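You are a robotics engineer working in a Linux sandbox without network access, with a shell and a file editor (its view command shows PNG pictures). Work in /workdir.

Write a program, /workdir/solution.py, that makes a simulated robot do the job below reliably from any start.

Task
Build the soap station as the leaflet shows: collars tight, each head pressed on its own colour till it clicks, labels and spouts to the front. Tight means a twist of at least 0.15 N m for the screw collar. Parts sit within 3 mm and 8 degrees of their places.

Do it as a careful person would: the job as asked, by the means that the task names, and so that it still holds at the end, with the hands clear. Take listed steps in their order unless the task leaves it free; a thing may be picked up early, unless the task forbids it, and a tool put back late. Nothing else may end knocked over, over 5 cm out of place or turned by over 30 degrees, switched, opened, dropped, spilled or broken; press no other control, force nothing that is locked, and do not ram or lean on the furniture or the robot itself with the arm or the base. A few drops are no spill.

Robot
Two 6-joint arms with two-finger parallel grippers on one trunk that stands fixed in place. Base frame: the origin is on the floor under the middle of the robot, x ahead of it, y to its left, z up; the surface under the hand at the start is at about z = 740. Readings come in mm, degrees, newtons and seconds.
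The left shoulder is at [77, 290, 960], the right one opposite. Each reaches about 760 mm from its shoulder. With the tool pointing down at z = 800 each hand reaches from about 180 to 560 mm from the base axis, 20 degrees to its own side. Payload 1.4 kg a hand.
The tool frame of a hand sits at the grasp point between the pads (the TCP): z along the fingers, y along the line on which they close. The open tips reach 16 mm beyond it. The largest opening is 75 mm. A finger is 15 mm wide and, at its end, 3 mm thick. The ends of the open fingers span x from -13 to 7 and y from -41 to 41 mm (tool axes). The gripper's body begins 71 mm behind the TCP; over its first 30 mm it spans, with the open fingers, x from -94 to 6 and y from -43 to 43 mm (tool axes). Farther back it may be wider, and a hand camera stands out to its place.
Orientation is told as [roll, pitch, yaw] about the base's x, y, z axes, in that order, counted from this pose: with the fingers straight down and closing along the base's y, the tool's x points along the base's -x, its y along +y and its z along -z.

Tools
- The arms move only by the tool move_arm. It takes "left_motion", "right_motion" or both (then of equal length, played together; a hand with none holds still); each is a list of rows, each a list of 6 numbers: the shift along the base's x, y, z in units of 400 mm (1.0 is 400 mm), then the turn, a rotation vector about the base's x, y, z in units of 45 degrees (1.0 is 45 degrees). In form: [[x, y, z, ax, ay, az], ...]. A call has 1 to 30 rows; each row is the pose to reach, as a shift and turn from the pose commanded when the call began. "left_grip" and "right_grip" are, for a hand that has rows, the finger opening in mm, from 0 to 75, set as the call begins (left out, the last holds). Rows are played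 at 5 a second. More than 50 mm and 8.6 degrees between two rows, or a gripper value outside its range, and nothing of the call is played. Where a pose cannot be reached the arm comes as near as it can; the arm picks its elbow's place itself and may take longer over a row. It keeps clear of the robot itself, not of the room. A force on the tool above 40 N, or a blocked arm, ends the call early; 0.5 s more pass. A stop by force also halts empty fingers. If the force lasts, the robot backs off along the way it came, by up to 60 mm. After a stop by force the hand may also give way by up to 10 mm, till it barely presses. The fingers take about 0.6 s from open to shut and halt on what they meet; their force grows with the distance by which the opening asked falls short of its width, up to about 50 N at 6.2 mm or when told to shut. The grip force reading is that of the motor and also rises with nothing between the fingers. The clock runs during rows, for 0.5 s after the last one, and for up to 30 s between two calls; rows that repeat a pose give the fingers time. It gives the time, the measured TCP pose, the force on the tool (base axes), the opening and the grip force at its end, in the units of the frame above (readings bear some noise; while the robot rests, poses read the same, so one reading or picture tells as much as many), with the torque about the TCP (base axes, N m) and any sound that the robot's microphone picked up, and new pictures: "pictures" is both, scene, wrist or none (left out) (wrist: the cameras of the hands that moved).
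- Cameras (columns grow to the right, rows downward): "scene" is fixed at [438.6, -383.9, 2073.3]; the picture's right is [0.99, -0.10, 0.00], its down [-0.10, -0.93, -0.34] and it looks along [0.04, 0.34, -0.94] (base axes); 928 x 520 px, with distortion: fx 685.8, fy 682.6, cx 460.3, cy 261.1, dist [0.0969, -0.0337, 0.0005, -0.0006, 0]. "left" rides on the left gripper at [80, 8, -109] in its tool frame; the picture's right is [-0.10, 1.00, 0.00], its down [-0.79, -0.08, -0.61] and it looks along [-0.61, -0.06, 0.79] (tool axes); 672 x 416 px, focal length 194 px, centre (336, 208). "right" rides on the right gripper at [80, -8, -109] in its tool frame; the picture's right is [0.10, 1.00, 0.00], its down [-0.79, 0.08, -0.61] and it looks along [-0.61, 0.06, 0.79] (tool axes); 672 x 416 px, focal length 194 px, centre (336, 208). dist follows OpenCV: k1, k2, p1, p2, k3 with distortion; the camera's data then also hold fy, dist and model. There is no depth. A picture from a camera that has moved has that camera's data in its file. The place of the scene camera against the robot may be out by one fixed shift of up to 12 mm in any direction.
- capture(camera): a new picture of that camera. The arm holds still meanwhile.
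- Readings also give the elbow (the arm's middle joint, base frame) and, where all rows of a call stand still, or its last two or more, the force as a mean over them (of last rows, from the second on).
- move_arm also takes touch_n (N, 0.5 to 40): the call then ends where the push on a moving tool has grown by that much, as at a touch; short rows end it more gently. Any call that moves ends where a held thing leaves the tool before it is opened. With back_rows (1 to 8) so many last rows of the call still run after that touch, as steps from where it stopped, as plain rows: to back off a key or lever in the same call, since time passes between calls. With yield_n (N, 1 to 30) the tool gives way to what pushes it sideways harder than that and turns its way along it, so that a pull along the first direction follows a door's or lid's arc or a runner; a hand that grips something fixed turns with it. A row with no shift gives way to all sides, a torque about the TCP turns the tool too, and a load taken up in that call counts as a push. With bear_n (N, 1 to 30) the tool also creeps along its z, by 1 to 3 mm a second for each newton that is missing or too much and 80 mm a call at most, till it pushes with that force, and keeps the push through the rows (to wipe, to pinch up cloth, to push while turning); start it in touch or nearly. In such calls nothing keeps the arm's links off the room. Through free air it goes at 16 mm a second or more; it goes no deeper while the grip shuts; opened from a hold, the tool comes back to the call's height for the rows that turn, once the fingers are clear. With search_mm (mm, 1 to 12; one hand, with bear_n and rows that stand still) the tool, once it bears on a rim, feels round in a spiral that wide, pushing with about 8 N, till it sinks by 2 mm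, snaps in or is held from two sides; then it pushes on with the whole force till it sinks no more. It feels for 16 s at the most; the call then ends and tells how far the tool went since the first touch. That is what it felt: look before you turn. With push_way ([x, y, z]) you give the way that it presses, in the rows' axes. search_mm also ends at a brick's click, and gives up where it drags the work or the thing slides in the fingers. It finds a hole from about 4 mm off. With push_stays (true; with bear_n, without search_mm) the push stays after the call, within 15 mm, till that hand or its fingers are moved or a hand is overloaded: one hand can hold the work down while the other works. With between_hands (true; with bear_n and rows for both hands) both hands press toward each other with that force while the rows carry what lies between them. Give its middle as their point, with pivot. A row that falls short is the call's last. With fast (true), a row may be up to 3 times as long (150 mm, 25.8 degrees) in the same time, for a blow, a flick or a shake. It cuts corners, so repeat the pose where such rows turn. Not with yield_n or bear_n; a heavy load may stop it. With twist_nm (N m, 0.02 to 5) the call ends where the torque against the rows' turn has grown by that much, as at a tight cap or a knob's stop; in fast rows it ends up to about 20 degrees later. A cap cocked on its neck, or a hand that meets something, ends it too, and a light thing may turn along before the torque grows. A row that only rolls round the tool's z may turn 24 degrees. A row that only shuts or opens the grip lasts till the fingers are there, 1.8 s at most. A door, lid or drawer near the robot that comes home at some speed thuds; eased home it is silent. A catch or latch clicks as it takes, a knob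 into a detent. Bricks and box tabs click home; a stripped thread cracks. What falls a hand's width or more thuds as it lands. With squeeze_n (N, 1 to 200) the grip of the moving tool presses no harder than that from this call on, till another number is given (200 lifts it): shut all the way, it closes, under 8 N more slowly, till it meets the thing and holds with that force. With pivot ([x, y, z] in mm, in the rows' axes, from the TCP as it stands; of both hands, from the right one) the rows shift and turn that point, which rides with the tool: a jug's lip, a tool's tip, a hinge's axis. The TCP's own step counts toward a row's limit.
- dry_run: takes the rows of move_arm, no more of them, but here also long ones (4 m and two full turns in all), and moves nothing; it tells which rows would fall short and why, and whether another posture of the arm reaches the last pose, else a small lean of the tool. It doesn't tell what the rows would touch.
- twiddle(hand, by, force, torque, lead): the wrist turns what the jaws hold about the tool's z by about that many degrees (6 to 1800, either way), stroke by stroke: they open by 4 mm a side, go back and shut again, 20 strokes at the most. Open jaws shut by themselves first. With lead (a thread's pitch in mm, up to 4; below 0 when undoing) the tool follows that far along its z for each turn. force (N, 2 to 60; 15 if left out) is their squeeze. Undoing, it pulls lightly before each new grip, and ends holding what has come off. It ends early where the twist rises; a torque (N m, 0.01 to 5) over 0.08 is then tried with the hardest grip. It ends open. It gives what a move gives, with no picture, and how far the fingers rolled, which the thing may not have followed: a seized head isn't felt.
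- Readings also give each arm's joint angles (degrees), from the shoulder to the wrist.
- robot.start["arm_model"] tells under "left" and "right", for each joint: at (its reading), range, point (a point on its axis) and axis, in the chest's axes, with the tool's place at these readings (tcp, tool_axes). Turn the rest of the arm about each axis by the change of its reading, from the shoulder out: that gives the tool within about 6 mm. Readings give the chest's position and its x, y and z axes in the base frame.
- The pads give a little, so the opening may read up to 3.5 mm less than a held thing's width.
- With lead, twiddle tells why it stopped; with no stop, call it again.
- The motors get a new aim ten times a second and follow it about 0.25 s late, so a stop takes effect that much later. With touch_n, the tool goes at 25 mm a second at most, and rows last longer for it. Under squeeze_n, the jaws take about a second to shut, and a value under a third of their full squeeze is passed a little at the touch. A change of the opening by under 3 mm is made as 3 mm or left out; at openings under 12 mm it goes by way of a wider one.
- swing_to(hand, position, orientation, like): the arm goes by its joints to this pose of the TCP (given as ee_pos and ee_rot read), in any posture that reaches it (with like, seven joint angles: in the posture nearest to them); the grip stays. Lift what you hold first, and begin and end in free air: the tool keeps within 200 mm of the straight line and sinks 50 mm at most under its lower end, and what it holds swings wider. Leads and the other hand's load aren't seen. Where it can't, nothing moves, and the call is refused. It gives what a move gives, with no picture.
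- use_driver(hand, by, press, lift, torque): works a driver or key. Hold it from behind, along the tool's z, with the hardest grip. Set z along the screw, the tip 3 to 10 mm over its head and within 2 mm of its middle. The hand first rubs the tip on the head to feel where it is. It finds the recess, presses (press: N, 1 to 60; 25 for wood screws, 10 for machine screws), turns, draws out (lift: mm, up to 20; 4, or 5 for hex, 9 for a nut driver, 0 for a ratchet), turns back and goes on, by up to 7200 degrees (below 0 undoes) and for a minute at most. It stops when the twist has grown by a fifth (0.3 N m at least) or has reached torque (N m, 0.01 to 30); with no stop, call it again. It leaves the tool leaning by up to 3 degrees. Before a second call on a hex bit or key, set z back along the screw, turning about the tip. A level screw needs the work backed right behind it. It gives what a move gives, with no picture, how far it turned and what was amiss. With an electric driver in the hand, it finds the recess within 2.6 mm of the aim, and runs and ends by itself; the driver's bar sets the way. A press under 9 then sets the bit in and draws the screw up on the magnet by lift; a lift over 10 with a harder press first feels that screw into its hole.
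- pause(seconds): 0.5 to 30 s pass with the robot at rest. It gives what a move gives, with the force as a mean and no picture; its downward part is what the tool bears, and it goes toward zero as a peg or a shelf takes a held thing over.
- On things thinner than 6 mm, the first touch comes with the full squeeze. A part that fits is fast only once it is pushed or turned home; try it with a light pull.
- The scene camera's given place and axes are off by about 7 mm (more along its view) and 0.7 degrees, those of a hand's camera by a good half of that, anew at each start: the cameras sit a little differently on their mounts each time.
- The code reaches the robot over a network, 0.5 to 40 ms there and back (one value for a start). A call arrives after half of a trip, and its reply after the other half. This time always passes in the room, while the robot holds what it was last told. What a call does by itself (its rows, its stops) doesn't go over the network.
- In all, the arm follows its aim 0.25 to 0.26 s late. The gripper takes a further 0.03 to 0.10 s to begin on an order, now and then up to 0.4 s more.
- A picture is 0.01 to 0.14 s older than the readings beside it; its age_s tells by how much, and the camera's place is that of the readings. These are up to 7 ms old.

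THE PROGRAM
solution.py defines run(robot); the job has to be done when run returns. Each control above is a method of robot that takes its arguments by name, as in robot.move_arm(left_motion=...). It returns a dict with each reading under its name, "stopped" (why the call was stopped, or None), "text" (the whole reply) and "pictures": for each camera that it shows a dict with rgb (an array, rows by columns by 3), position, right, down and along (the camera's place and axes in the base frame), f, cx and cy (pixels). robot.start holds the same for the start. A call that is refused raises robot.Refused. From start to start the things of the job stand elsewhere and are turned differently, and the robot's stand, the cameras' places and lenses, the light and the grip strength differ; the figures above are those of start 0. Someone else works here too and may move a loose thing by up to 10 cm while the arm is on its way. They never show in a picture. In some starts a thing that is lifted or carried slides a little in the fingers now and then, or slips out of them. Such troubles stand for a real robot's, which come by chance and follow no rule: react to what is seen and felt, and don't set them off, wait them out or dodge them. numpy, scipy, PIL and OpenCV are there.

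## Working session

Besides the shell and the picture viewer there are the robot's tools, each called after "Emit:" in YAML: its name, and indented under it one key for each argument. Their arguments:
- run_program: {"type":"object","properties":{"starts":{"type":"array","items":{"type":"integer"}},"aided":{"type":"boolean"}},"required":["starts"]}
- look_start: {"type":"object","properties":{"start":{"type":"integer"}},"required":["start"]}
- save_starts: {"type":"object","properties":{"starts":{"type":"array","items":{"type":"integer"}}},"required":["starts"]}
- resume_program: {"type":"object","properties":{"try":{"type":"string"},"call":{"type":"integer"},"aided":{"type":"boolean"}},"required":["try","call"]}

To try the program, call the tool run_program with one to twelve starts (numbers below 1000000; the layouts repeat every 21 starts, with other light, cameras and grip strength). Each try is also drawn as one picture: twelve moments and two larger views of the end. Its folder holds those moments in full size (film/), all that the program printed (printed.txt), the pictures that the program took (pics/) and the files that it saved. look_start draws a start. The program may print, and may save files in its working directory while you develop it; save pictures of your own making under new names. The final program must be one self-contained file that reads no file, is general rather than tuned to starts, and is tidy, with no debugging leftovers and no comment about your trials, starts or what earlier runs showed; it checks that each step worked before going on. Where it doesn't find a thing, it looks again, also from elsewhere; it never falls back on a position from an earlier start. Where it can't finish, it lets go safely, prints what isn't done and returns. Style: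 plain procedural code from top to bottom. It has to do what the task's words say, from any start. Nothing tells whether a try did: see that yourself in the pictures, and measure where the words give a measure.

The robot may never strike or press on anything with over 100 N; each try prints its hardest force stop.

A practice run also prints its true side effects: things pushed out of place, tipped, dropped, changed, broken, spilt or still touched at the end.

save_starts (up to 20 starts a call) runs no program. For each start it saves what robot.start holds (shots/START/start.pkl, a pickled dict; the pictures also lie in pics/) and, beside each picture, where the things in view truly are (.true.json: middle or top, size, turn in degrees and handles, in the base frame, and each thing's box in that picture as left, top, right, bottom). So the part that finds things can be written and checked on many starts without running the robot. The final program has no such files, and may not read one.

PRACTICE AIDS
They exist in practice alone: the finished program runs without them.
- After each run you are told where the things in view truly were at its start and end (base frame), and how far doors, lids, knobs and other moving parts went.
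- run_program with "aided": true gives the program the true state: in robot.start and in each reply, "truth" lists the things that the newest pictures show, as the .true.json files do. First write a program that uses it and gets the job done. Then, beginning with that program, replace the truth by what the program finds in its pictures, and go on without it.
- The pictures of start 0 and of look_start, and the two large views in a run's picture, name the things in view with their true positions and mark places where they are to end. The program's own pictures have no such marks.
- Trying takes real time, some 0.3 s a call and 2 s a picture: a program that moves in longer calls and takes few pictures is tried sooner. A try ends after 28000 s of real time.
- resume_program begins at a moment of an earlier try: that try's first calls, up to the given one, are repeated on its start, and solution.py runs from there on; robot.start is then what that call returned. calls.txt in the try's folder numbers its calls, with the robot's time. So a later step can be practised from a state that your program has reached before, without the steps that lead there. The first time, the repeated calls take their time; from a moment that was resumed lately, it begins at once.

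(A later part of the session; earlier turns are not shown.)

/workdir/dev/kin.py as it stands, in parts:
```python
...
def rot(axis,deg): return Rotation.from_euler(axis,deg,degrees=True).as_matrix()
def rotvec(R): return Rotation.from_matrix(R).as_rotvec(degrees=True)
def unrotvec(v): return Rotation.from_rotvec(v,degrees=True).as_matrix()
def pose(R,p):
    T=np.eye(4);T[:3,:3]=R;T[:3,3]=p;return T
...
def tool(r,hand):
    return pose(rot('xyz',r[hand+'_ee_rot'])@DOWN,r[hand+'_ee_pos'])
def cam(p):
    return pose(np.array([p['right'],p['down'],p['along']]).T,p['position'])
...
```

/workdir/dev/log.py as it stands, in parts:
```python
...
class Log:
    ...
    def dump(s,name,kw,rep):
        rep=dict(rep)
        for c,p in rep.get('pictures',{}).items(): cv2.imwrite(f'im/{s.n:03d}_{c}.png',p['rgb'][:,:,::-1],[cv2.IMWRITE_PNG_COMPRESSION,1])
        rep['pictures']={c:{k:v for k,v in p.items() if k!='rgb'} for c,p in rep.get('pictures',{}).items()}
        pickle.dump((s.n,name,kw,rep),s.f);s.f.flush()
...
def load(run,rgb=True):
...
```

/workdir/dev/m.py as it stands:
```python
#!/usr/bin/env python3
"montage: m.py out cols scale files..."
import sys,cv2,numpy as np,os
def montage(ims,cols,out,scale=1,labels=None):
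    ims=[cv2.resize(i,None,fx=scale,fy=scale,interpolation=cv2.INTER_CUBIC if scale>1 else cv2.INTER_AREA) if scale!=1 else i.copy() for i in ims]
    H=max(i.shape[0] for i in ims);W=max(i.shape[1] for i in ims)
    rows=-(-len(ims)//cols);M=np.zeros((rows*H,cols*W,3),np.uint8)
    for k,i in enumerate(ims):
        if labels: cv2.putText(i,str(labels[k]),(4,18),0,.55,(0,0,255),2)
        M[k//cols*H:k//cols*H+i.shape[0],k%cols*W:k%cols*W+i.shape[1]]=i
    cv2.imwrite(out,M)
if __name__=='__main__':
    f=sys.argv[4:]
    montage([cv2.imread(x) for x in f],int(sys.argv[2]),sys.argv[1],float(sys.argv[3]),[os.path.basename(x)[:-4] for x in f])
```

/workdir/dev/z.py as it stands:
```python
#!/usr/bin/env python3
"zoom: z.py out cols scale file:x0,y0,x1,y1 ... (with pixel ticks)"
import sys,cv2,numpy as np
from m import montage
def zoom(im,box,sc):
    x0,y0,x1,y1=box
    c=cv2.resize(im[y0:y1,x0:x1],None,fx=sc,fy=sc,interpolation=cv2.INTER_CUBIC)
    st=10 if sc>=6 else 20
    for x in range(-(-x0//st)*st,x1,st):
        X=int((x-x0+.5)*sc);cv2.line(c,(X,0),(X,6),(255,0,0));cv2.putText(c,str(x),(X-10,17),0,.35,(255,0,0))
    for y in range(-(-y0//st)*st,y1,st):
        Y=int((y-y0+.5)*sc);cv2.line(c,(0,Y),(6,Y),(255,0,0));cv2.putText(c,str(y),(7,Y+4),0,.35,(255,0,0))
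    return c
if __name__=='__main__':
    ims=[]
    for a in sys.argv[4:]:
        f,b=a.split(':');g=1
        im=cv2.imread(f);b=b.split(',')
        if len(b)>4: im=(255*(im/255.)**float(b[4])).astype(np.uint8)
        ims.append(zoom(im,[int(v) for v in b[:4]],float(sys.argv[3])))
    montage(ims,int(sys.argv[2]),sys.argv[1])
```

View /workdir/tmp/a.png

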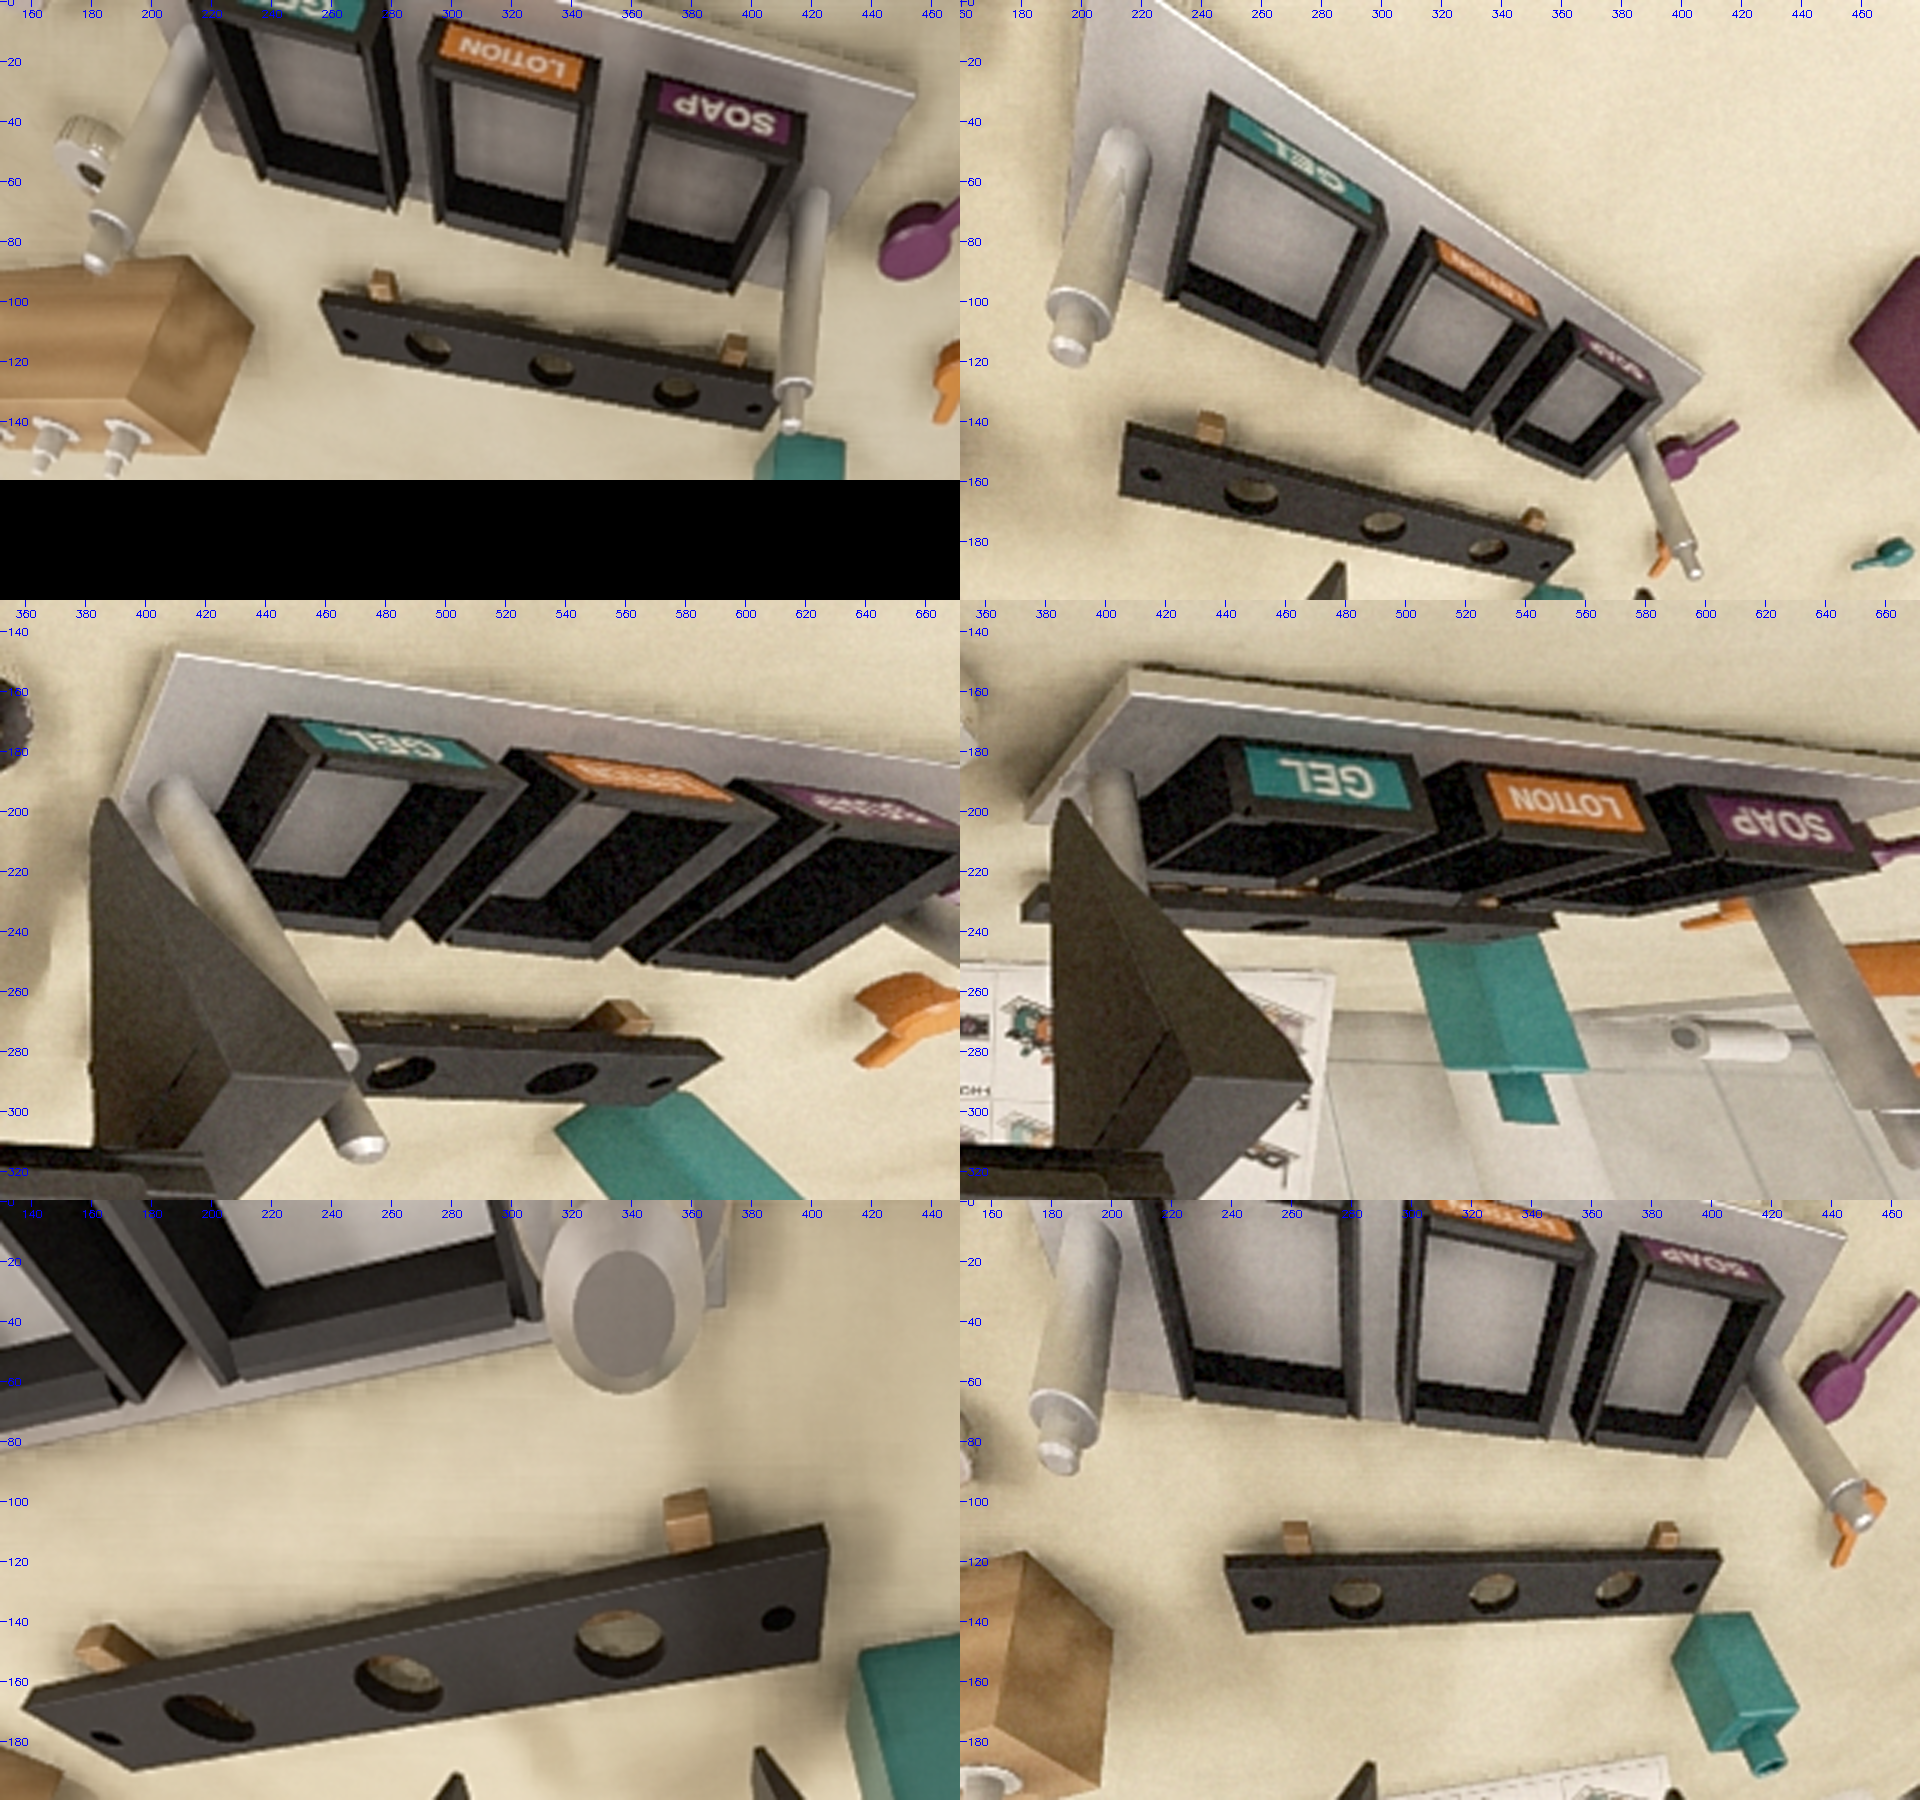

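```bash
cd /workdir
cat > dev/vis.py <<'E'
import cv2,numpy as np
from scipy.spatial import ConvexHull
from kin import *
def move_pts(T,P): return P@T[:3,:3].T+T[:3,3]
def inv(T): return pose(T[:3,:3].T,-T[:3,:3].T@T[:3,3])
def solid(points,paint,step=4.):
    P=np.array(points,float);H=ConvexHull(P)
    pts,tan,n1,n2,wt=[],[],[],[],[]
    for i,(tri,nb) in enumerate(zip(H.simplices,H.neighbors)):
        for k in range(3):
            a,b=P[np.delete(tri,k)];m,n=H.equations[i,:3],H.equations[nb[k],:3]
            if nb[k]>i and m@n<0.9999:
                L=np.linalg.norm(b-a);c=max(1,int(round(L/step)))
                for t in (np.arange(c)+.5)/c:
                    pts.append(a+t*(b-a));tan.append((b-a)/L);n1.append(m);n2.append(n);wt.append(L/c)
    return dict(planes=np.unique(H.equations.round(6),axis=0),corners=P[H.vertices],paint=paint,points=np.array(pts),tangents=np.array(tan),n1=np.array(n1),n2=np.array(n2),lengths=np.array(wt))
def box(xs,ys,zs,paint,step=4.): return solid([(x,y,z) for x in xs for y in ys for z in zs],paint,step)
def lathe(profile,paint,x=0,y=0,n=20):
    a=np.arange(n)*2*np.pi/n
    k=2/(1+np.cos(np.pi/n))
    return solid([(x+k*r*np.cos(t),y+k*r*np.sin(t),z) for r,z in profile for t in a],paint,3.)
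def project(pic,P):
    z=np.maximum(P[:,2:],1e-3);xy=P[:,:2]/z
    if 'dist' in pic:
        k1,k2,p1,p2,k3=pic['dist'];r2=np.minimum((xy**2).sum(1,keepdims=True),2);x,y=xy[:,:1],xy[:,1:]
        xy=xy*(1+k1*r2+k2*r2**2+k3*r2**3)+np.hstack([2*p1*x*y+p2*(r2+2*x*x),p1*(r2+2*y*y)+2*p2*x*y])
    return xy*[pic['f'],pic.get('fy',pic['f'])]+[pic['cx']-.5,pic['cy']-.5]
def rays(pic,uv):
    K=np.array([[pic['f'],0,pic['cx']-.5],[0,pic.get('fy',pic['f']),pic['cy']-.5],[0,0,1]])
    xy=cv2.undistortPoints(np.asarray(uv,float).reshape(-1,1,2),K,np.array(pic.get('dist',np.zeros(5)),float))[:,0]
    return np.c_[xy,np.ones(len(xy))]
def cast(dirs,items):
    "items: list of (T camera<-part, solid). nearest hit per ray"
    depth=np.full(len(dirs),np.inf);hit=np.full(len(dirs),-1)
    for i,(T,s) in enumerate(items):
        N=s['planes'][:,:3]@T[:3,:3].T;d=s['planes'][:,3]-N@T[:3,3]
        den=dirs@N.T
        with np.errstate(divide='ignore',invalid='ignore'): t=-d/den
        near=np.where(den<0,t,0).max(1);far=np.where(den>0,t,np.inf).min(1)
        ok=(near<far)&(near>0)&(near<depth)
        depth[ok]=near[ok];hit[ok]=i
    return depth,hit
def outline(pic,items,which):
    "visible outline samples of items[which]: P(cam), uv, normal, item, paint inside, paint outside, weight"
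    P,D,I,W,O=[],[],[],[],[]
    for i in which:
        T,s=items[i];eye=inv(T)[:3,3];v=eye-s['points']
        f1,f2=(v*s['n1']).sum(1)>0,(v*s['n2']).sum(1)>0
        k=f1!=f2
        P.append(move_pts(T,s['points'][k]));D.append(s['tangents'][k]@T[:3,:3].T);I.append(np.full(k.sum(),i));W.append(s['lengths'][k]);O.append((s['n1']+s['n2'])[k]@T[:3,:3].T)
    P,D,I,W,O=map(np.concatenate,(P,D,I,W,O))
    uv=project(pic,P);t=(project(pic,P+.1*D)-uv)*10;L=np.linalg.norm(t,axis=1)+1e-9
    n=np.c_[t[:,1],-t[:,0]]/L[:,None]
    n*=np.sign(((project(pic,P+.1*O)-uv)*n).sum(1))[:,None]
    h,w=pic['rgb'].shape[:2]
    k=(P[:,2]>15)&(uv[:,0]>3)&(uv[:,0]<w-4)&(uv[:,1]>3)&(uv[:,1]<h-4)
    P,uv,n,I,W=P[k],uv[k],n[k],I[k],np.minimum(W*L/3,1)[k]
    if not len(P): return P,uv,n,I,I,W
    d0,h0=cast(P/P[:,2:],items)
    _,hit=cast(rays(pic,np.vstack([uv-.7*n,uv+.7*n,uv+2*n])),items)
    inner,outer,far=hit.reshape(3,-1)
    paint=np.array([s['paint'] for _,s in items]+['table'])
    k=(d0>P[:,2]-.5)&(paint[inner]==paint[I])&(paint[outer]!=paint[I])&(paint[far]==paint[outer])&(paint[outer]!='hand')
    return P[k],uv[k],n[k],paint[I[k]],paint[outer[k]],W[k],I[k]
def draw(pic,items,sc=3,box=None,which=None,gamma=.8):
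    o=outline(pic,items,which if which is not None else range(len(items)))
    im=(255*(pic['rgb'][:,:,::-1]/255.)**gamma).astype(np.uint8);x0=y0=0
    if box is not None:
        x0,y0,x1,y1=box;im=im[y0:y1,x0:x1]
    im=cv2.resize(im,None,fx=sc,fy=sc,interpolation=cv2.INTER_CUBIC)
    for u in o[1]: cv2.circle(im,tuple(np.round(((u-[x0,y0]+.5)*sc-.5)*16).astype(int)),14,(0,255,0),-1,cv2.LINE_AA,4)
    return im
E
cat > dev/geo0.py <<'E'
from vis import *
G=dict(pz=6,pitch=72,out=30,inn=25,top=30,wall=26,px=122,pr=8,sh=104,pin=5,lw=22,l0=9,l1=24,pl=137,pw=43,tip=119)
def holder(g=G):
    S=[box((-g['pl'],g['pl']),(-g['pw'],g['pw']),(0,g['pz']),'steel')]
    for k,c in zip((-1,0,1),('purple','orange','teal')):
        x=k*g['pitch']
        for a in range(4):
            R=rot('z',90*a)
            prof=[(g['inn'],g['pz']),(g['out'],g['pz']),(g['out'],g['top']),(g['inn'],g['wall'])]
            S.append(solid([R@[u,s*(u),z]+[x,0,0] for u,z in prof for s in(-1,1)],'black'))
        S.append(box((x-g['lw'],x+g['lw']),(-g['out']-.3,-g['out']),(g['l0'],g['l1']),c))
    for x in(-g['px'],g['px']):
        S.append(lathe([(g['pr'],g['pz']),(g['pr'],g['sh'])],'post',x))
        S.append(lathe([(g['pin'],g['sh']),(g['pin'],g['tip']-2),(g['pin']-2,g['tip'])],'post',x))
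    return S
E
cat > tmp/t1.py <<'E'
import sys;sys.path.insert(0,'/workdir/dev')
from geo0 import *
from log import load
from m import montage
C=load('runs/006_start1');S=holder();H=pose(rot('z',-93),[428,101,740])
ims=[]
for n,h in((3,'left'),(5,'left'),(39,'left'),(41,'right'),(43,'right'),(67,'right')):
    p=C[n][3]['pictures'][h];T=inv(cam(p))@H
    ims.append(draw(p,[(T,s) for s in S],1.4,(0,0,672,280)))
montage(ims,2,'tmp/a.png')
E
python3 tmp/t1.py
```

```text
(no output)
```

View /workdir/tmp/a.png

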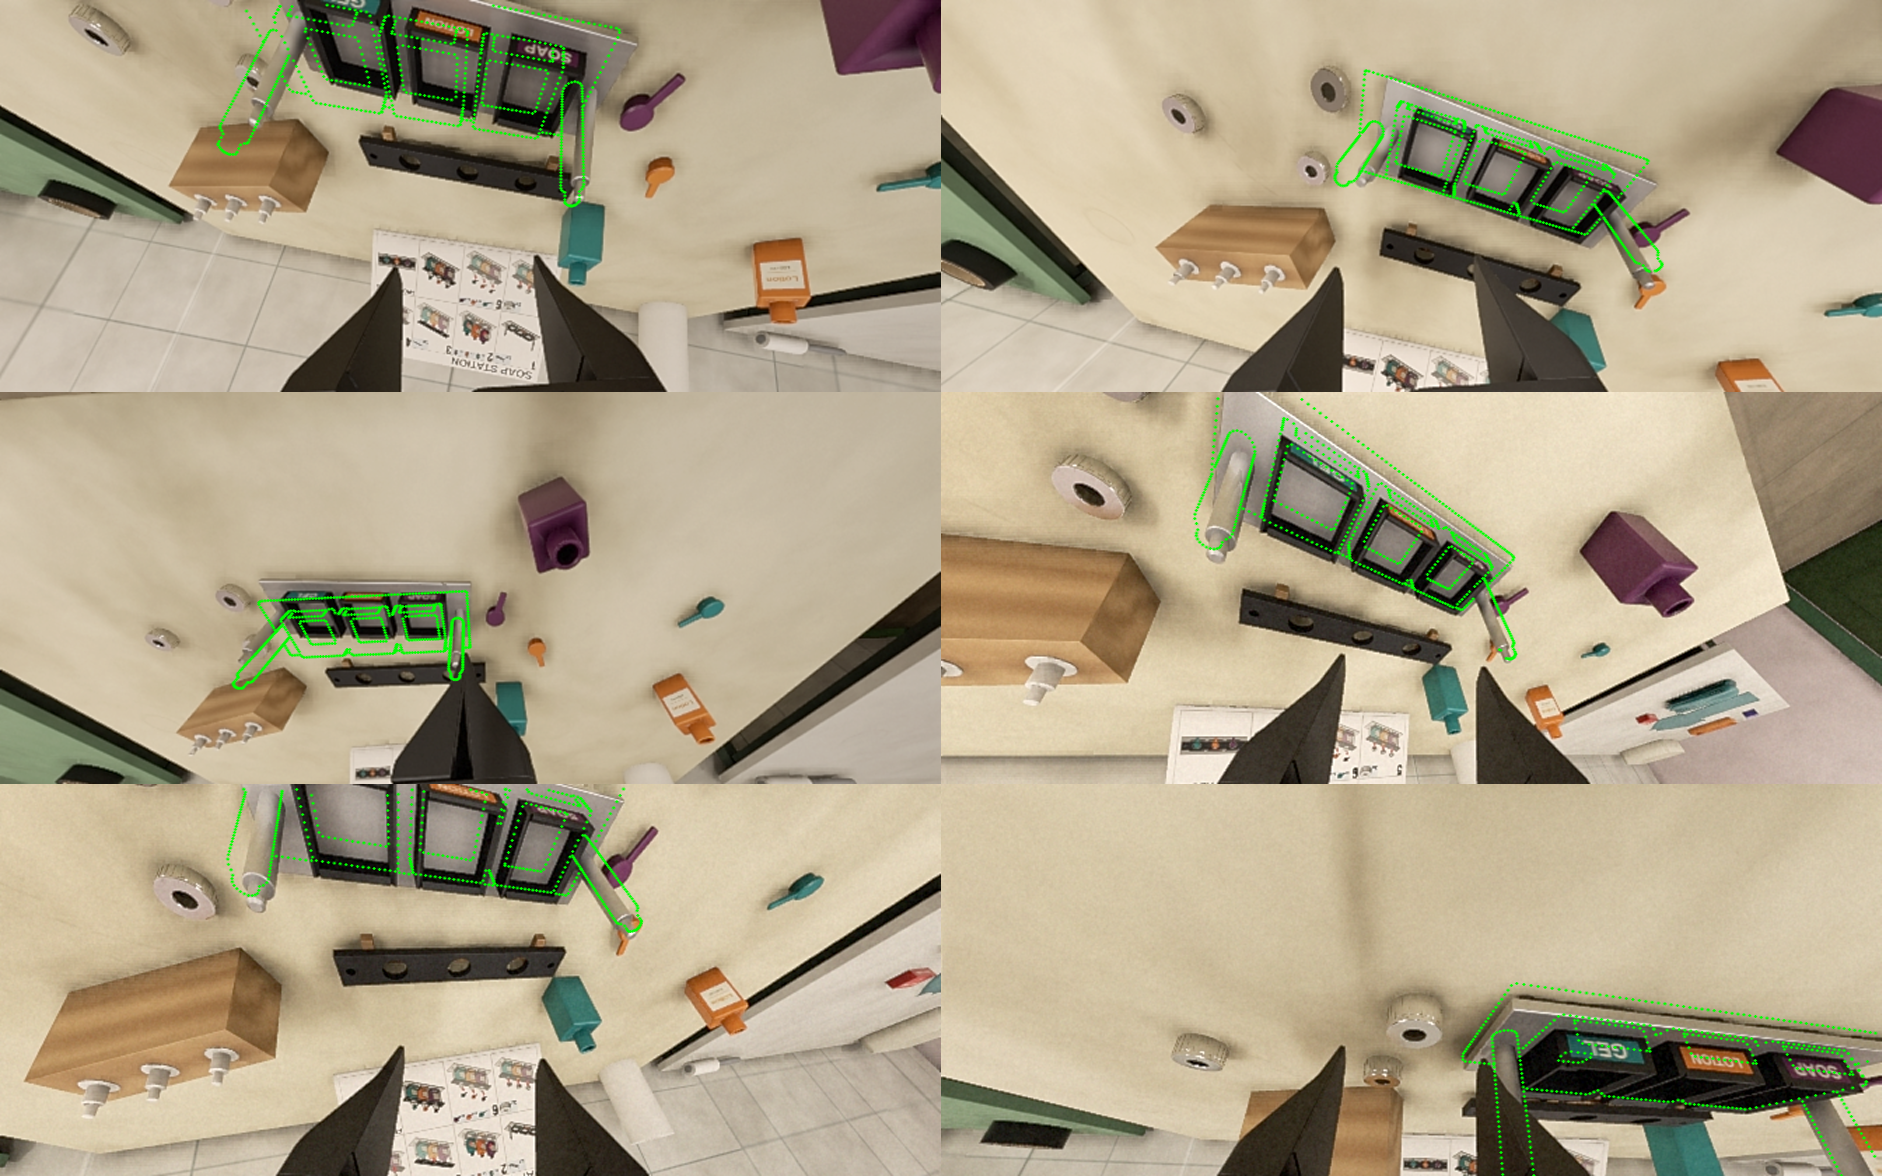

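```bash
cd /workdir; cat >> dev/vis.py <<'E'
from scipy import ndimage
PAINT=dict(table=(1,0,0),steel=(.85,.04,-.2),post=(.9,.03,-.13),black=(.15,0,-.03),purple=(.38,.28,-.18),orange=(.58,.43,.56),teal=(.45,-.43,-.33),wood=(.6,.2,.3),white=(1.05,0,-.15),hand=(.15,0,0),hole=(.1,0,0),label=(1,0,-.1))
GAIN=np.array([1,2,2.])
def tones(pic):
    if 'tones' not in pic:
        rgb=pic['rgb'].astype(np.float32);h,w=rgb.shape[:2]
        s=rgb[2:h//2 if 'dist' not in pic else h:4,2::4].reshape(-1,3)
        s=s[s.sum(1)>np.percentile(s.sum(1),50)]
        y=(s[:,0]+s[:,1])/2/(s[:,2]+1)
        tab=np.median(s[(y>np.percentile(y,40))&(y<np.percentile(y,85))],axis=0)
        c=rgb/tab
        pic['tones']=np.dstack([c.mean(2),c[...,0]-c[...,1],(c[...,0]+c[...,1])/2-c[...,2]]).astype(np.float32)
    return pic['tones']
def sample(img,uv):
    uv=uv.astype(np.float32)
    return cv2.remap(img,uv[...,0],uv[...,1],cv2.INTER_LINEAR,borderMode=cv2.BORDER_REPLICATE)
def contrast(inner,outer):
    e=np.array([np.subtract(PAINT[b],PAINT[a]) for a,b in zip(inner,outer)])*GAIN
    size=np.linalg.norm(e,axis=1,keepdims=True)+1e-6
    return e/size*GAIN,size[:,0]
def profiles(pic,uv,n,inner,outer,reach):
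    s=np.arange(-reach-1,reach+1.01,.5);t=np.c_[-n[:,1],n[:,0]]
    F=tones(pic)
    v=sum(sample(F,uv[:,None]+s[None,:,None]*n[:,None]+k*t[:,None]) for k in(-1,0,1))/3
    e,size=contrast(inner,outer)
    g=(v[:,4:]-v[:,:-4])
    return s[2:-2],np.einsum('nsc,nc->ns',g,e),size
def peaks(s,g,size):
    a,b,c=g[:,:-2],g[:,1:-1],g[:,2:]
    top=(b>a)&(b>=c)&(b>0)
    at=s[1:-1]+np.where(top,.25*(c-a)/np.where(top,2*b-a-c,1),0)
    x=(b/(.22*size[:,None]+.03))**3
    return at,np.where(top,x/(1+x),0)
def twist(d): return pose(unrotvec(d[:3]),d[3:])
def untwist(T): return np.r_[rotvec(T[:3,:3]),T[:3,3]]
def jac(pic,T,P,n):
    p=move_pts(inv(T),P);u=project(pic,P)
    return np.stack([((project(pic,move_pts(T@twist(d),p))-u)*n).sum(1)*100 for d in np.eye(6)*.01],1)
def slide(pic,o,reach):
    P,uv,n,inner,outer,W=o[:6]
    F=cv2.GaussianBlur(tones(pic),(0,0),1.2);e,size=contrast(inner,outer)
    d=np.mgrid[-reach:reach+1:2,-reach:reach+1:2].reshape(2,-1).T
    g=sample(F,(uv+1.5*n)[:,None]+d)-sample(F,(uv-1.5*n)[:,None]+d)
    x=np.clip(np.einsum('nsc,nc->ns',g,e)/(.4*size[:,None]+.05),-.3,1)
    sc=(W[:,None]*x).sum(0)
    return d[sc.argmax()]
def fit(pic,T0,solids,prior,others=(),reach=6,shift=0):
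    T=T0;which=range(len(solids));H=np.zeros((6,6));share=0
    L=np.linalg.inv(prior)
    for k,(R,widths) in enumerate(([(0,())] if shift else [])+[(reach,(reach/1.5,reach/2,reach/3,reach/4)),(4,(2,1.5,1.2,1)),(2,(1,.8,.7,.6))]):
        o=outline(pic,[(T,s) for s in solids]+list(others),which)
        P,uv,n,inner,outer,W=o[:6]
        if len(P)<8: return T0,np.zeros((6,6)),0,None
        J=jac(pic,T,P,n);x=np.zeros(6);e=untwist(inv(T0)@T)
        if not widths:
            d=slide(pic,o,shift)
            x=np.linalg.solve((J.T*W)@J/4+L,(J.T*W)@(n@d)/4-L@e)
        else:
            at,strength=peaks(*profiles(pic,uv,n,inner,outer,R))
            for sg in np.repeat(widths,2):
                w=strength*np.exp(-.5*((at-(J@x)[:,None])/sg)**2)
                tot=w.sum(1);aim_=(w*at).sum(1)/(tot+1e-9);c=W*tot/(tot+.1)
                H=(J.T*c)@J/sg**2
                x=np.linalg.solve(H+L,(J.T*c)@aim_/sg**2-L@e)
            share=(W*np.minimum(tot,1)).sum()/W.sum()
        Tprev=T;T=T@twist(x)
    return T,H,share,dict(o=o,res=aim_-J@x,c=c,T=Tprev,aim=aim_,J=J)
E
cat >> dev/geo0.py <<'E'
def hand(opening):
    S=[box((-95,8),(-50,50),(-160,-62),'hand',50)]
    for s in(-1,1):
        w=opening/2
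        S.append(solid([(x,s*y,z) for x,y,z in[(8,w-3,18),(-14,w-3,18),(8,w+5,18),(-14,w+5,18),(8,w-3,-65),(-75,w-3,-65),(8,w+42,-50),(-75,w+42,-50)]],'hand',50))
    return S
E
cat > tmp/t2.py <<'E'
import sys,time,pickle;sys.path.insert(0,'/workdir/dev')
from geo0 import *
from log import load
from m import montage
np.set_printoptions(precision=2,suppress=True,linewidth=170)
C=load('runs/006_start1');H=pose(rot('z',-93),[428,101,740])
V=[]
for n,_,kw,r in C:
    for h,p in r['pictures'].items():
        if h!='scene' and n not in(0,30,33,70,73,36,27):
            V.append(dict(n=n,h=h,p=p,r=r,T=inv(cam(p))@H,oth=[(inv(cam(p))@tool(r,h),s) for s in hand(r[h+'_opening'])]))
g=dict(G);keys=[k for k in g if k not in('pl','pw','tip')]
pr=np.diag([3,3,3,15,15,15.])**2
for it in range(5):
    S=holder(g);t=time.time();A=np.eye(len(keys))*.3;b=np.zeros(len(keys))
    Sd=[holder({**g,k:g[k]+.002}) for k in keys]
    for v in V:
        v['T'],v['H'],v['sh'],d=fit(v['p'],v['T'],S,pr,v['oth'],reach=8 if it==0 else 5,shift=24 if it==0 else (6 if it==1 else 0))
        if v['sh']<.3: continue
        P,uv,n,_,_,W,I=d['o'];p=move_pts(inv(d['T']),P);Jg=np.zeros((len(P),len(keys)))
        for j,sd in enumerate(Sd):
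            q=p.copy()
            for i in set(I):
                m=I==i;D=np.linalg.norm(p[m][:,None]-sd[i]['points'][None],axis=2);k=D.argmin(1)
                q[m]=np.where(D.min(1)[:,None]<.02,sd[i]['points'][k],p[m])
            Jg[:,j]=((project(v['p'],move_pts(d['T'],q))-uv)*n).sum(1)/.002
        J=d['J'];c=d['c'];K=np.linalg.solve((J.T*c)@J+1e-3*np.eye(6),(J.T*c)@Jg);Jr=Jg-J@K
        A+=(Jr.T*c)@Jr;b+=(Jr.T*c)@d['res']
    x=np.linalg.solve(A,b)*(2 if it<4 else 1)
    for k,dx in zip(keys,x): g[k]+=dx
    print(it,round(time.time()-t),np.mean([v['sh'] for v in V]),{k:round(float(v),1) for k,v in g.items()})
print(np.array([v['sh'] for v in V]))
pickle.dump((g,[{k:v[k] for k in('n','h','T','H','sh')} for v in V]),open('tmp/v6.pkl','wb'))
S=holder(g)
montage([draw(v['p'],[(v['T'],s) for s in S]+v['oth'],2.5,(130,0,500,220),range(len(S))) for v in V if v['n'] in(3,5,41,43)],2,'tmp/a.png')
E
python3 tmp/t2.py
```

```text
0 5 0.29317081202839496 {'pz': 5.9, 'pitch': 72.2, 'out': 30.1, 'inn': 25.0, 'top': 29.9, 'wall': 27.0, 'px': 122.1, 'pr': 7.7, 'sh': 104.4, 'pin': 5.0, 'lw': 23.8, 'l0': 5.2, 'l1': 24.7, 'pl': 137.0, 'pw': 43.0, 'tip': 119.0}
1 5 0.32742343474141794 {'pz': 5.4, 'pitch': 73.4, 'out': 29.8, 'inn': 25.0, 'top': 29.3, 'wall': 26.2, 'px': 122.4, 'pr': 7.3, 'sh': 104.8, 'pin': 4.6, 'lw': 23.8, 'l0': 8.2, 'l1': 22.7, 'pl': 137.0, 'pw': 43.0, 'tip': 119.0}
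2 5 0.3684141689415811 {'pz': 5.2, 'pitch': 74.6, 'out': 29.7, 'inn': 25.0, 'top': 28.6, 'wall': 25.7, 'px': 122.6, 'pr': 7.2, 'sh': 105.1, 'pin': 4.9, 'lw': 24.3, 'l0': 6.8, 'l1': 23.1, 'pl': 137.0, 'pw': 43.0, 'tip': 119.0}
3 4 0.40679251008850764 {'pz': 5.3, 'pitch': 75.3, 'out': 29.8, 'inn': 25.1, 'top': 28.3, 'wall': 25.9, 'px': 122.8, 'pr': 7.0, 'sh': 105.1, 'pin': 5.4, 'lw': 23.9, 'l0': 6.2, 'l1': 22.8, 'pl': 137.0, 'pw': 43.0, 'tip': 119.0}
4 5 0.43865670261584705 {'pz': 5.2, 'pitch': 75.5, 'out': 29.9, 'inn': 25.2, 'top': 28.3, 'wall': 26.0, 'px': 122.9, 'pr': 6.9, 'sh': 105.4, 'pin': 5.6, 'lw': 23.8, 'l0': 5.9, 'l1': 22.6, 'pl': 137.0, 'pw': 43.0, 'tip': 119.0}
[0.66 0.29 0.53 0.45 0.53 0.59 0.68 0.6  0.13 0.22 0.27 0.62 0.53 0.56 0.46 0.54 0.35 0.44 0.65 0.42 0.35 0.41 0.16 0.23 0.57 0.5  0.46 0.12 0.55 0.33 0.46 0.3  0.63
 0.17 0.49 0.31 0.59 0.47 0.49 0.53 0.23 0.4  0.43 0.57 0.57 0.17 0.61 0.44 0.27 0.53 0.51]
```

View /workdir/tmp/a.png

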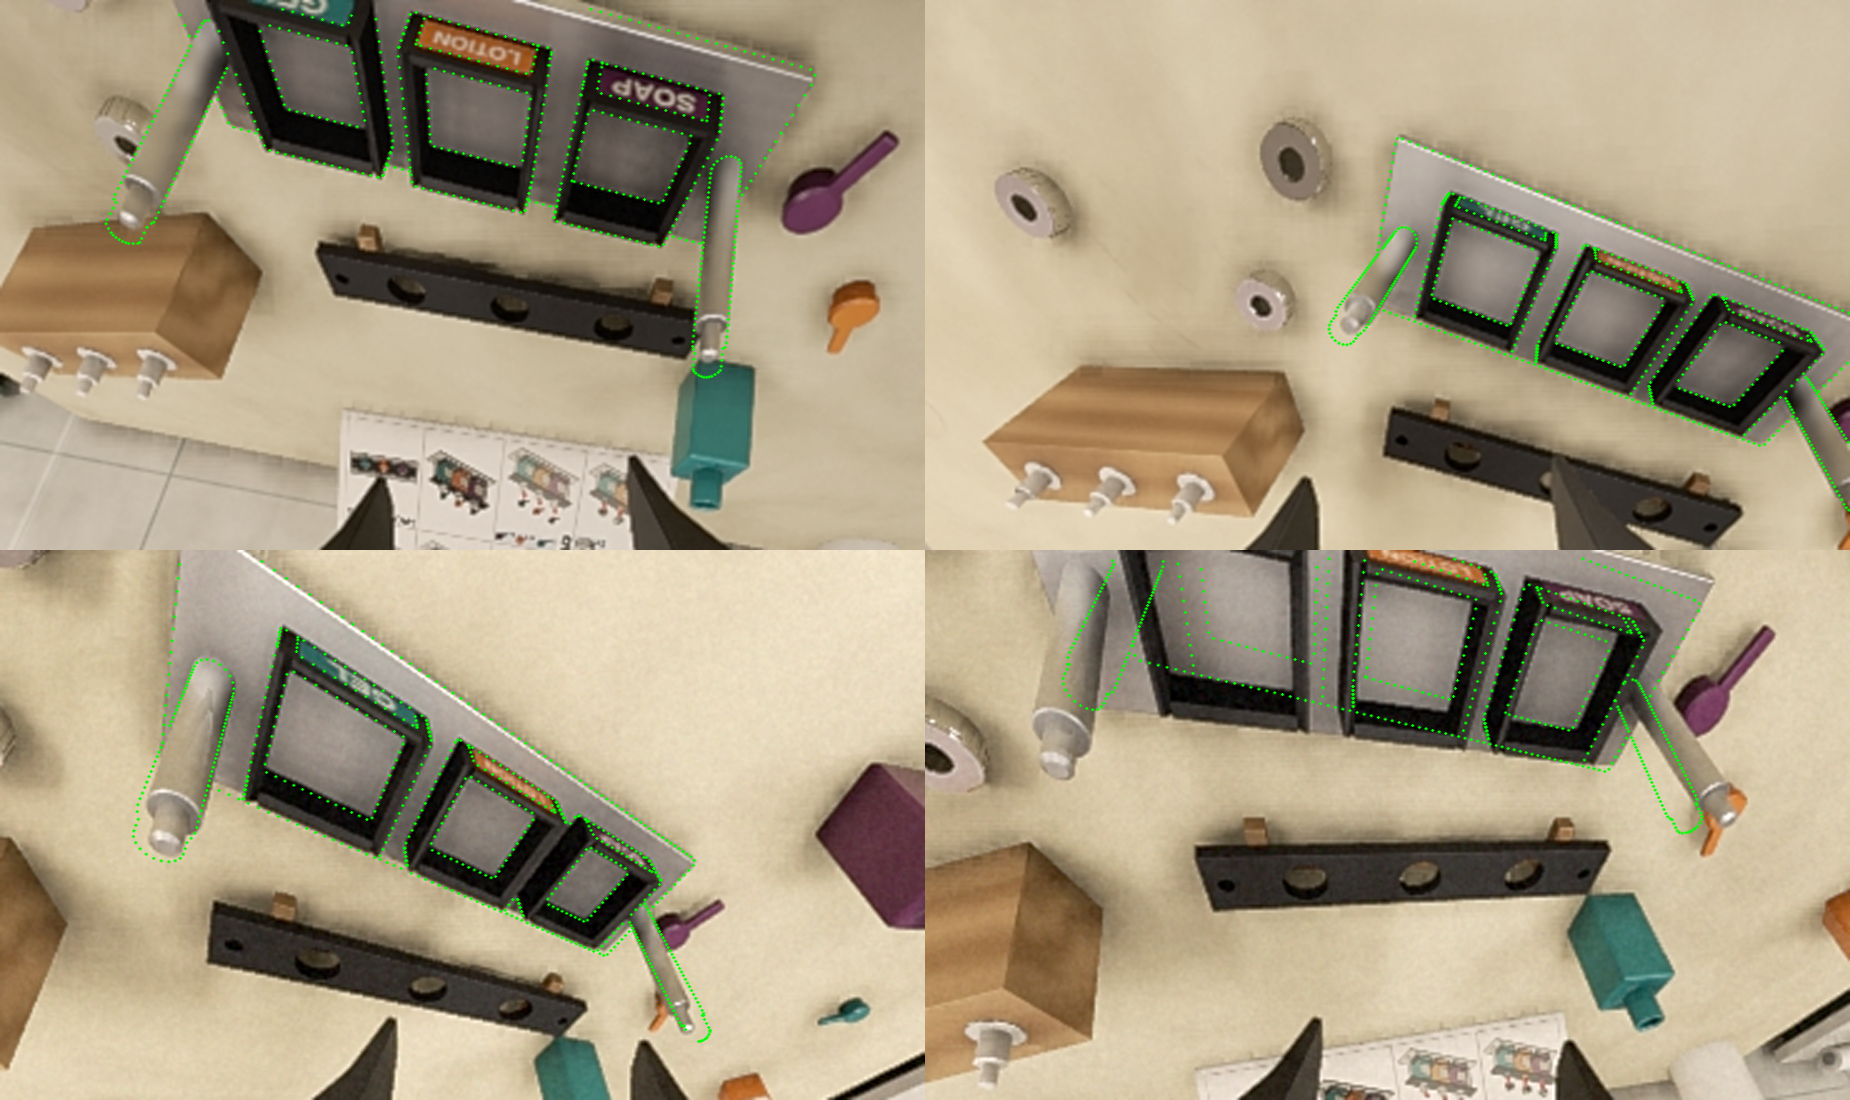

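```bash
cd /workdir; cat > dev/cal0.py <<'E'
from geo0 import *
from scipy.optimize import least_squares
def qof(r,h,pic=None):
    return ik(h,tool(r,h))[0]
def gravity(h,q):
    T,F=fk(h,q,True)
    ax=[-SIDE[h]*F[0][:3,2],F[1][:3,1],F[2][:3,1],F[3][:3,1],SIDE[h]*F[4][:3,2],-SIDE[h]*F[5][:3,0]]
    ms=[(1,1.4,[0,0,132]),(2,1.0,[125,0,55]),(3,.45,[60,0,40]),(4,.4,[10,0,0]),(5,.75,[45,0,-5])]
    tau=np.zeros(6)
    for k,m,c in ms:
        p=F[k][:3,:3]@c+F[k][:3,3]
        for j in range(k+1): tau[j]+=ax[j]@np.cross(p-F[j][:3,3],[0,0,-9.81*m])/1000
    return tau
E
cat > tmp/t3.py <<'E'
exec(open('/workdir/tmp/t2.py').read().split("g=dict(G)")[0])
from cal0 import *
g,old=pickle.load(open('tmp/v6.pkl','rb'))
for v,o in zip(V,old): v.update(o);v['q']=qof(v['r'],v['h']);v['M']=inv(tool(v['r'],v['h']))@cam(v['p']);v['tau']=gravity(v['h'],v['q'])
g.update(sh=100,pin=4.5)
keys=[k for k in g if k not in('pl',)]
def pred(v,x): return inv(fk(v['h'],v['q']+x[:6]+x[12:18]*v['tau'])@v['M']@twist(x[6:12]))@H
for it in range(8):
    for h in SIDE:
        W=[v for v in V if v['h']==h and v['sh']>.45]
        f=lambda x:np.concatenate([untwist(inv(v['T'])@pred(v,x))/[.5,.5,.5,1.5,1.5,1.5] for v in W]+[x/np.r_[[3]*6,[.5]*3,[3]*3,[.3]*6]])
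        x=least_squares(f,np.zeros(18),loss='soft_l1').x
        if it==7: print(h,len(W),x,f(x)[:-18].reshape(-1,6).std(0)*[.5,.5,.5,1.5,1.5,1.5])
        for v in V:
            if v['h']==h: v['T']=pred(v,x)
    S=holder(g);t=time.time();A=np.eye(len(keys))*.3;b=np.zeros(len(keys))
    Sd=[holder({**g,k:g[k]+.002}) for k in keys]
    for v in V:
        v['T'],v['H'],v['sh'],d=fit(v['p'],v['T'],S,np.diag([1,1,1,4,4,4.])**2,v['oth'],reach=5,shift=6)
        if v['sh']<.3: continue
        P,uv,n,_,_,W,I=d['o'];p=move_pts(inv(d['T']),P);Jg=np.zeros((len(P),len(keys)))
        for j,sd in enumerate(Sd):
            q=p.copy()
            for i in set(I):
                m=I==i;D=np.linalg.norm(p[m][:,None]-sd[i]['points'][None],axis=2);k=D.argmin(1)
                q[m]=np.where(D.min(1)[:,None]<.02,sd[i]['points'][k],p[m])
            Jg[:,j]=((project(v['p'],move_pts(d['T'],q))-uv)*n).sum(1)/.002
        J=d['J'];c=d['c'];K=np.linalg.solve((J.T*c)@J+1e-3*np.eye(6),(J.T*c)@Jg);Jr=Jg-J@K
        A+=(Jr.T*c)@Jr;b+=(Jr.T*c)@d['res']
    x=np.linalg.solve(A,b)*(2 if it<6 else 1)
    for k,dx in zip(keys,x): g[k]+=dx
    print(it,round(time.time()-t),round(np.mean([v['sh'] for v in V]),2),' '.join(f'{k}={v:.1f}' for k,v in g.items()))
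print(np.array([v['sh'] for v in V]))
pickle.dump((g,[{k:v[k] for k in('n','h','T','H','sh')} for v in V]),open('tmp/v6b.pkl','wb'))
S=holder(g)
montage([draw(v['p'],[(v['T'],s) for s in S]+v['oth'],2.5,(130,0,500,220),range(len(S))) for v in V if v['n'] in(3,5,41,43)],2,'tmp/a.png')
E
python3 tmp/t3.py
```

```text
0 7 0.52 pz=5.2 pitch=75.5 out=29.9 inn=25.2 top=28.5 wall=25.5 px=123.0 pr=6.7 sh=100.0 pin=4.7 lw=23.7 l0=5.7 l1=22.1 pl=137.0 pw=42.4 tip=120.4
1 6 0.54 pz=5.2 pitch=75.6 out=29.8 inn=25.1 top=28.5 wall=25.2 px=123.1 pr=6.6 sh=100.1 pin=4.8 lw=23.6 l0=5.4 l1=21.7 pl=137.0 pw=42.1 tip=121.6
2 6 0.55 pz=5.3 pitch=75.6 out=29.8 inn=25.1 top=28.5 wall=25.0 px=123.1 pr=6.5 sh=100.1 pin=4.9 lw=23.6 l0=5.4 l1=21.8 pl=137.0 pw=42.0 tip=121.7
3 6 0.55 pz=5.3 pitch=75.6 out=29.8 inn=25.1 top=28.5 wall=24.9 px=123.1 pr=6.5 sh=100.1 pin=5.1 lw=23.6 l0=5.4 l1=21.7 pl=137.0 pw=41.9 tip=121.8
4 6 0.55 pz=5.3 pitch=75.6 out=29.8 inn=25.0 top=28.5 wall=24.9 px=123.1 pr=6.4 sh=100.0 pin=5.2 lw=23.6 l0=5.5 l1=21.6 pl=137.0 pw=41.9 tip=122.0
5 6 0.55 pz=5.3 pitch=75.6 out=29.8 inn=25.0 top=28.5 wall=24.8 px=123.1 pr=6.4 sh=100.0 pin=5.3 lw=23.5 l0=5.4 l1=21.5 pl=137.0 pw=41.9 tip=122.3
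6 6 0.55 pz=5.3 pitch=75.6 out=29.8 inn=25.0 top=28.5 wall=24.8 px=123.2 pr=6.4 sh=100.0 pin=5.3 lw=23.5 l0=5.4 l1=21.5 pl=137.0 pw=41.9 tip=122.4
left 22 [  0.61  -7.17   6.99  -6.8   -0.71   3.41  -0.43   0.58   0.17   0.72  -1.4  -10.7    0.     0.38  -0.06  -0.13   1.43   0.01] [1.01 0.57 0.3  2.53 2.78 1.16]
right 22 [ 0.1  -1.27  2.05 -2.96 -0.17  0.3  -0.33 -0.14  0.06 -2.04 -4.72 -9.56 -0.    0.1   0.09  0.08  0.11  0.  ] [0.36 0.26 0.21 0.95 1.79 0.7 ]
7 6 0.55 pz=5.3 pitch=75.6 out=29.8 inn=25.0 top=28.4 wall=24.8 px=123.2 pr=6.4 sh=100.0 pin=5.3 lw=23.5 l0=5.4 l1=21.5 pl=137.0 pw=41.9 tip=122.5
[0.6  0.64 0.55 0.56 0.62 0.66 0.63 0.59 0.42 0.62 0.45 0.62 0.56 0.6  0.56 0.58 0.59 0.45 0.67 0.44 0.35 0.51 0.47 0.48 0.62 0.65 0.55 0.38 0.56 0.63 0.56 0.48 0.67
 0.51 0.58 0.57 0.65 0.58 0.5  0.59 0.44 0.54 0.51 0.64 0.64 0.29 0.65 0.57 0.32 0.55 0.57]
```

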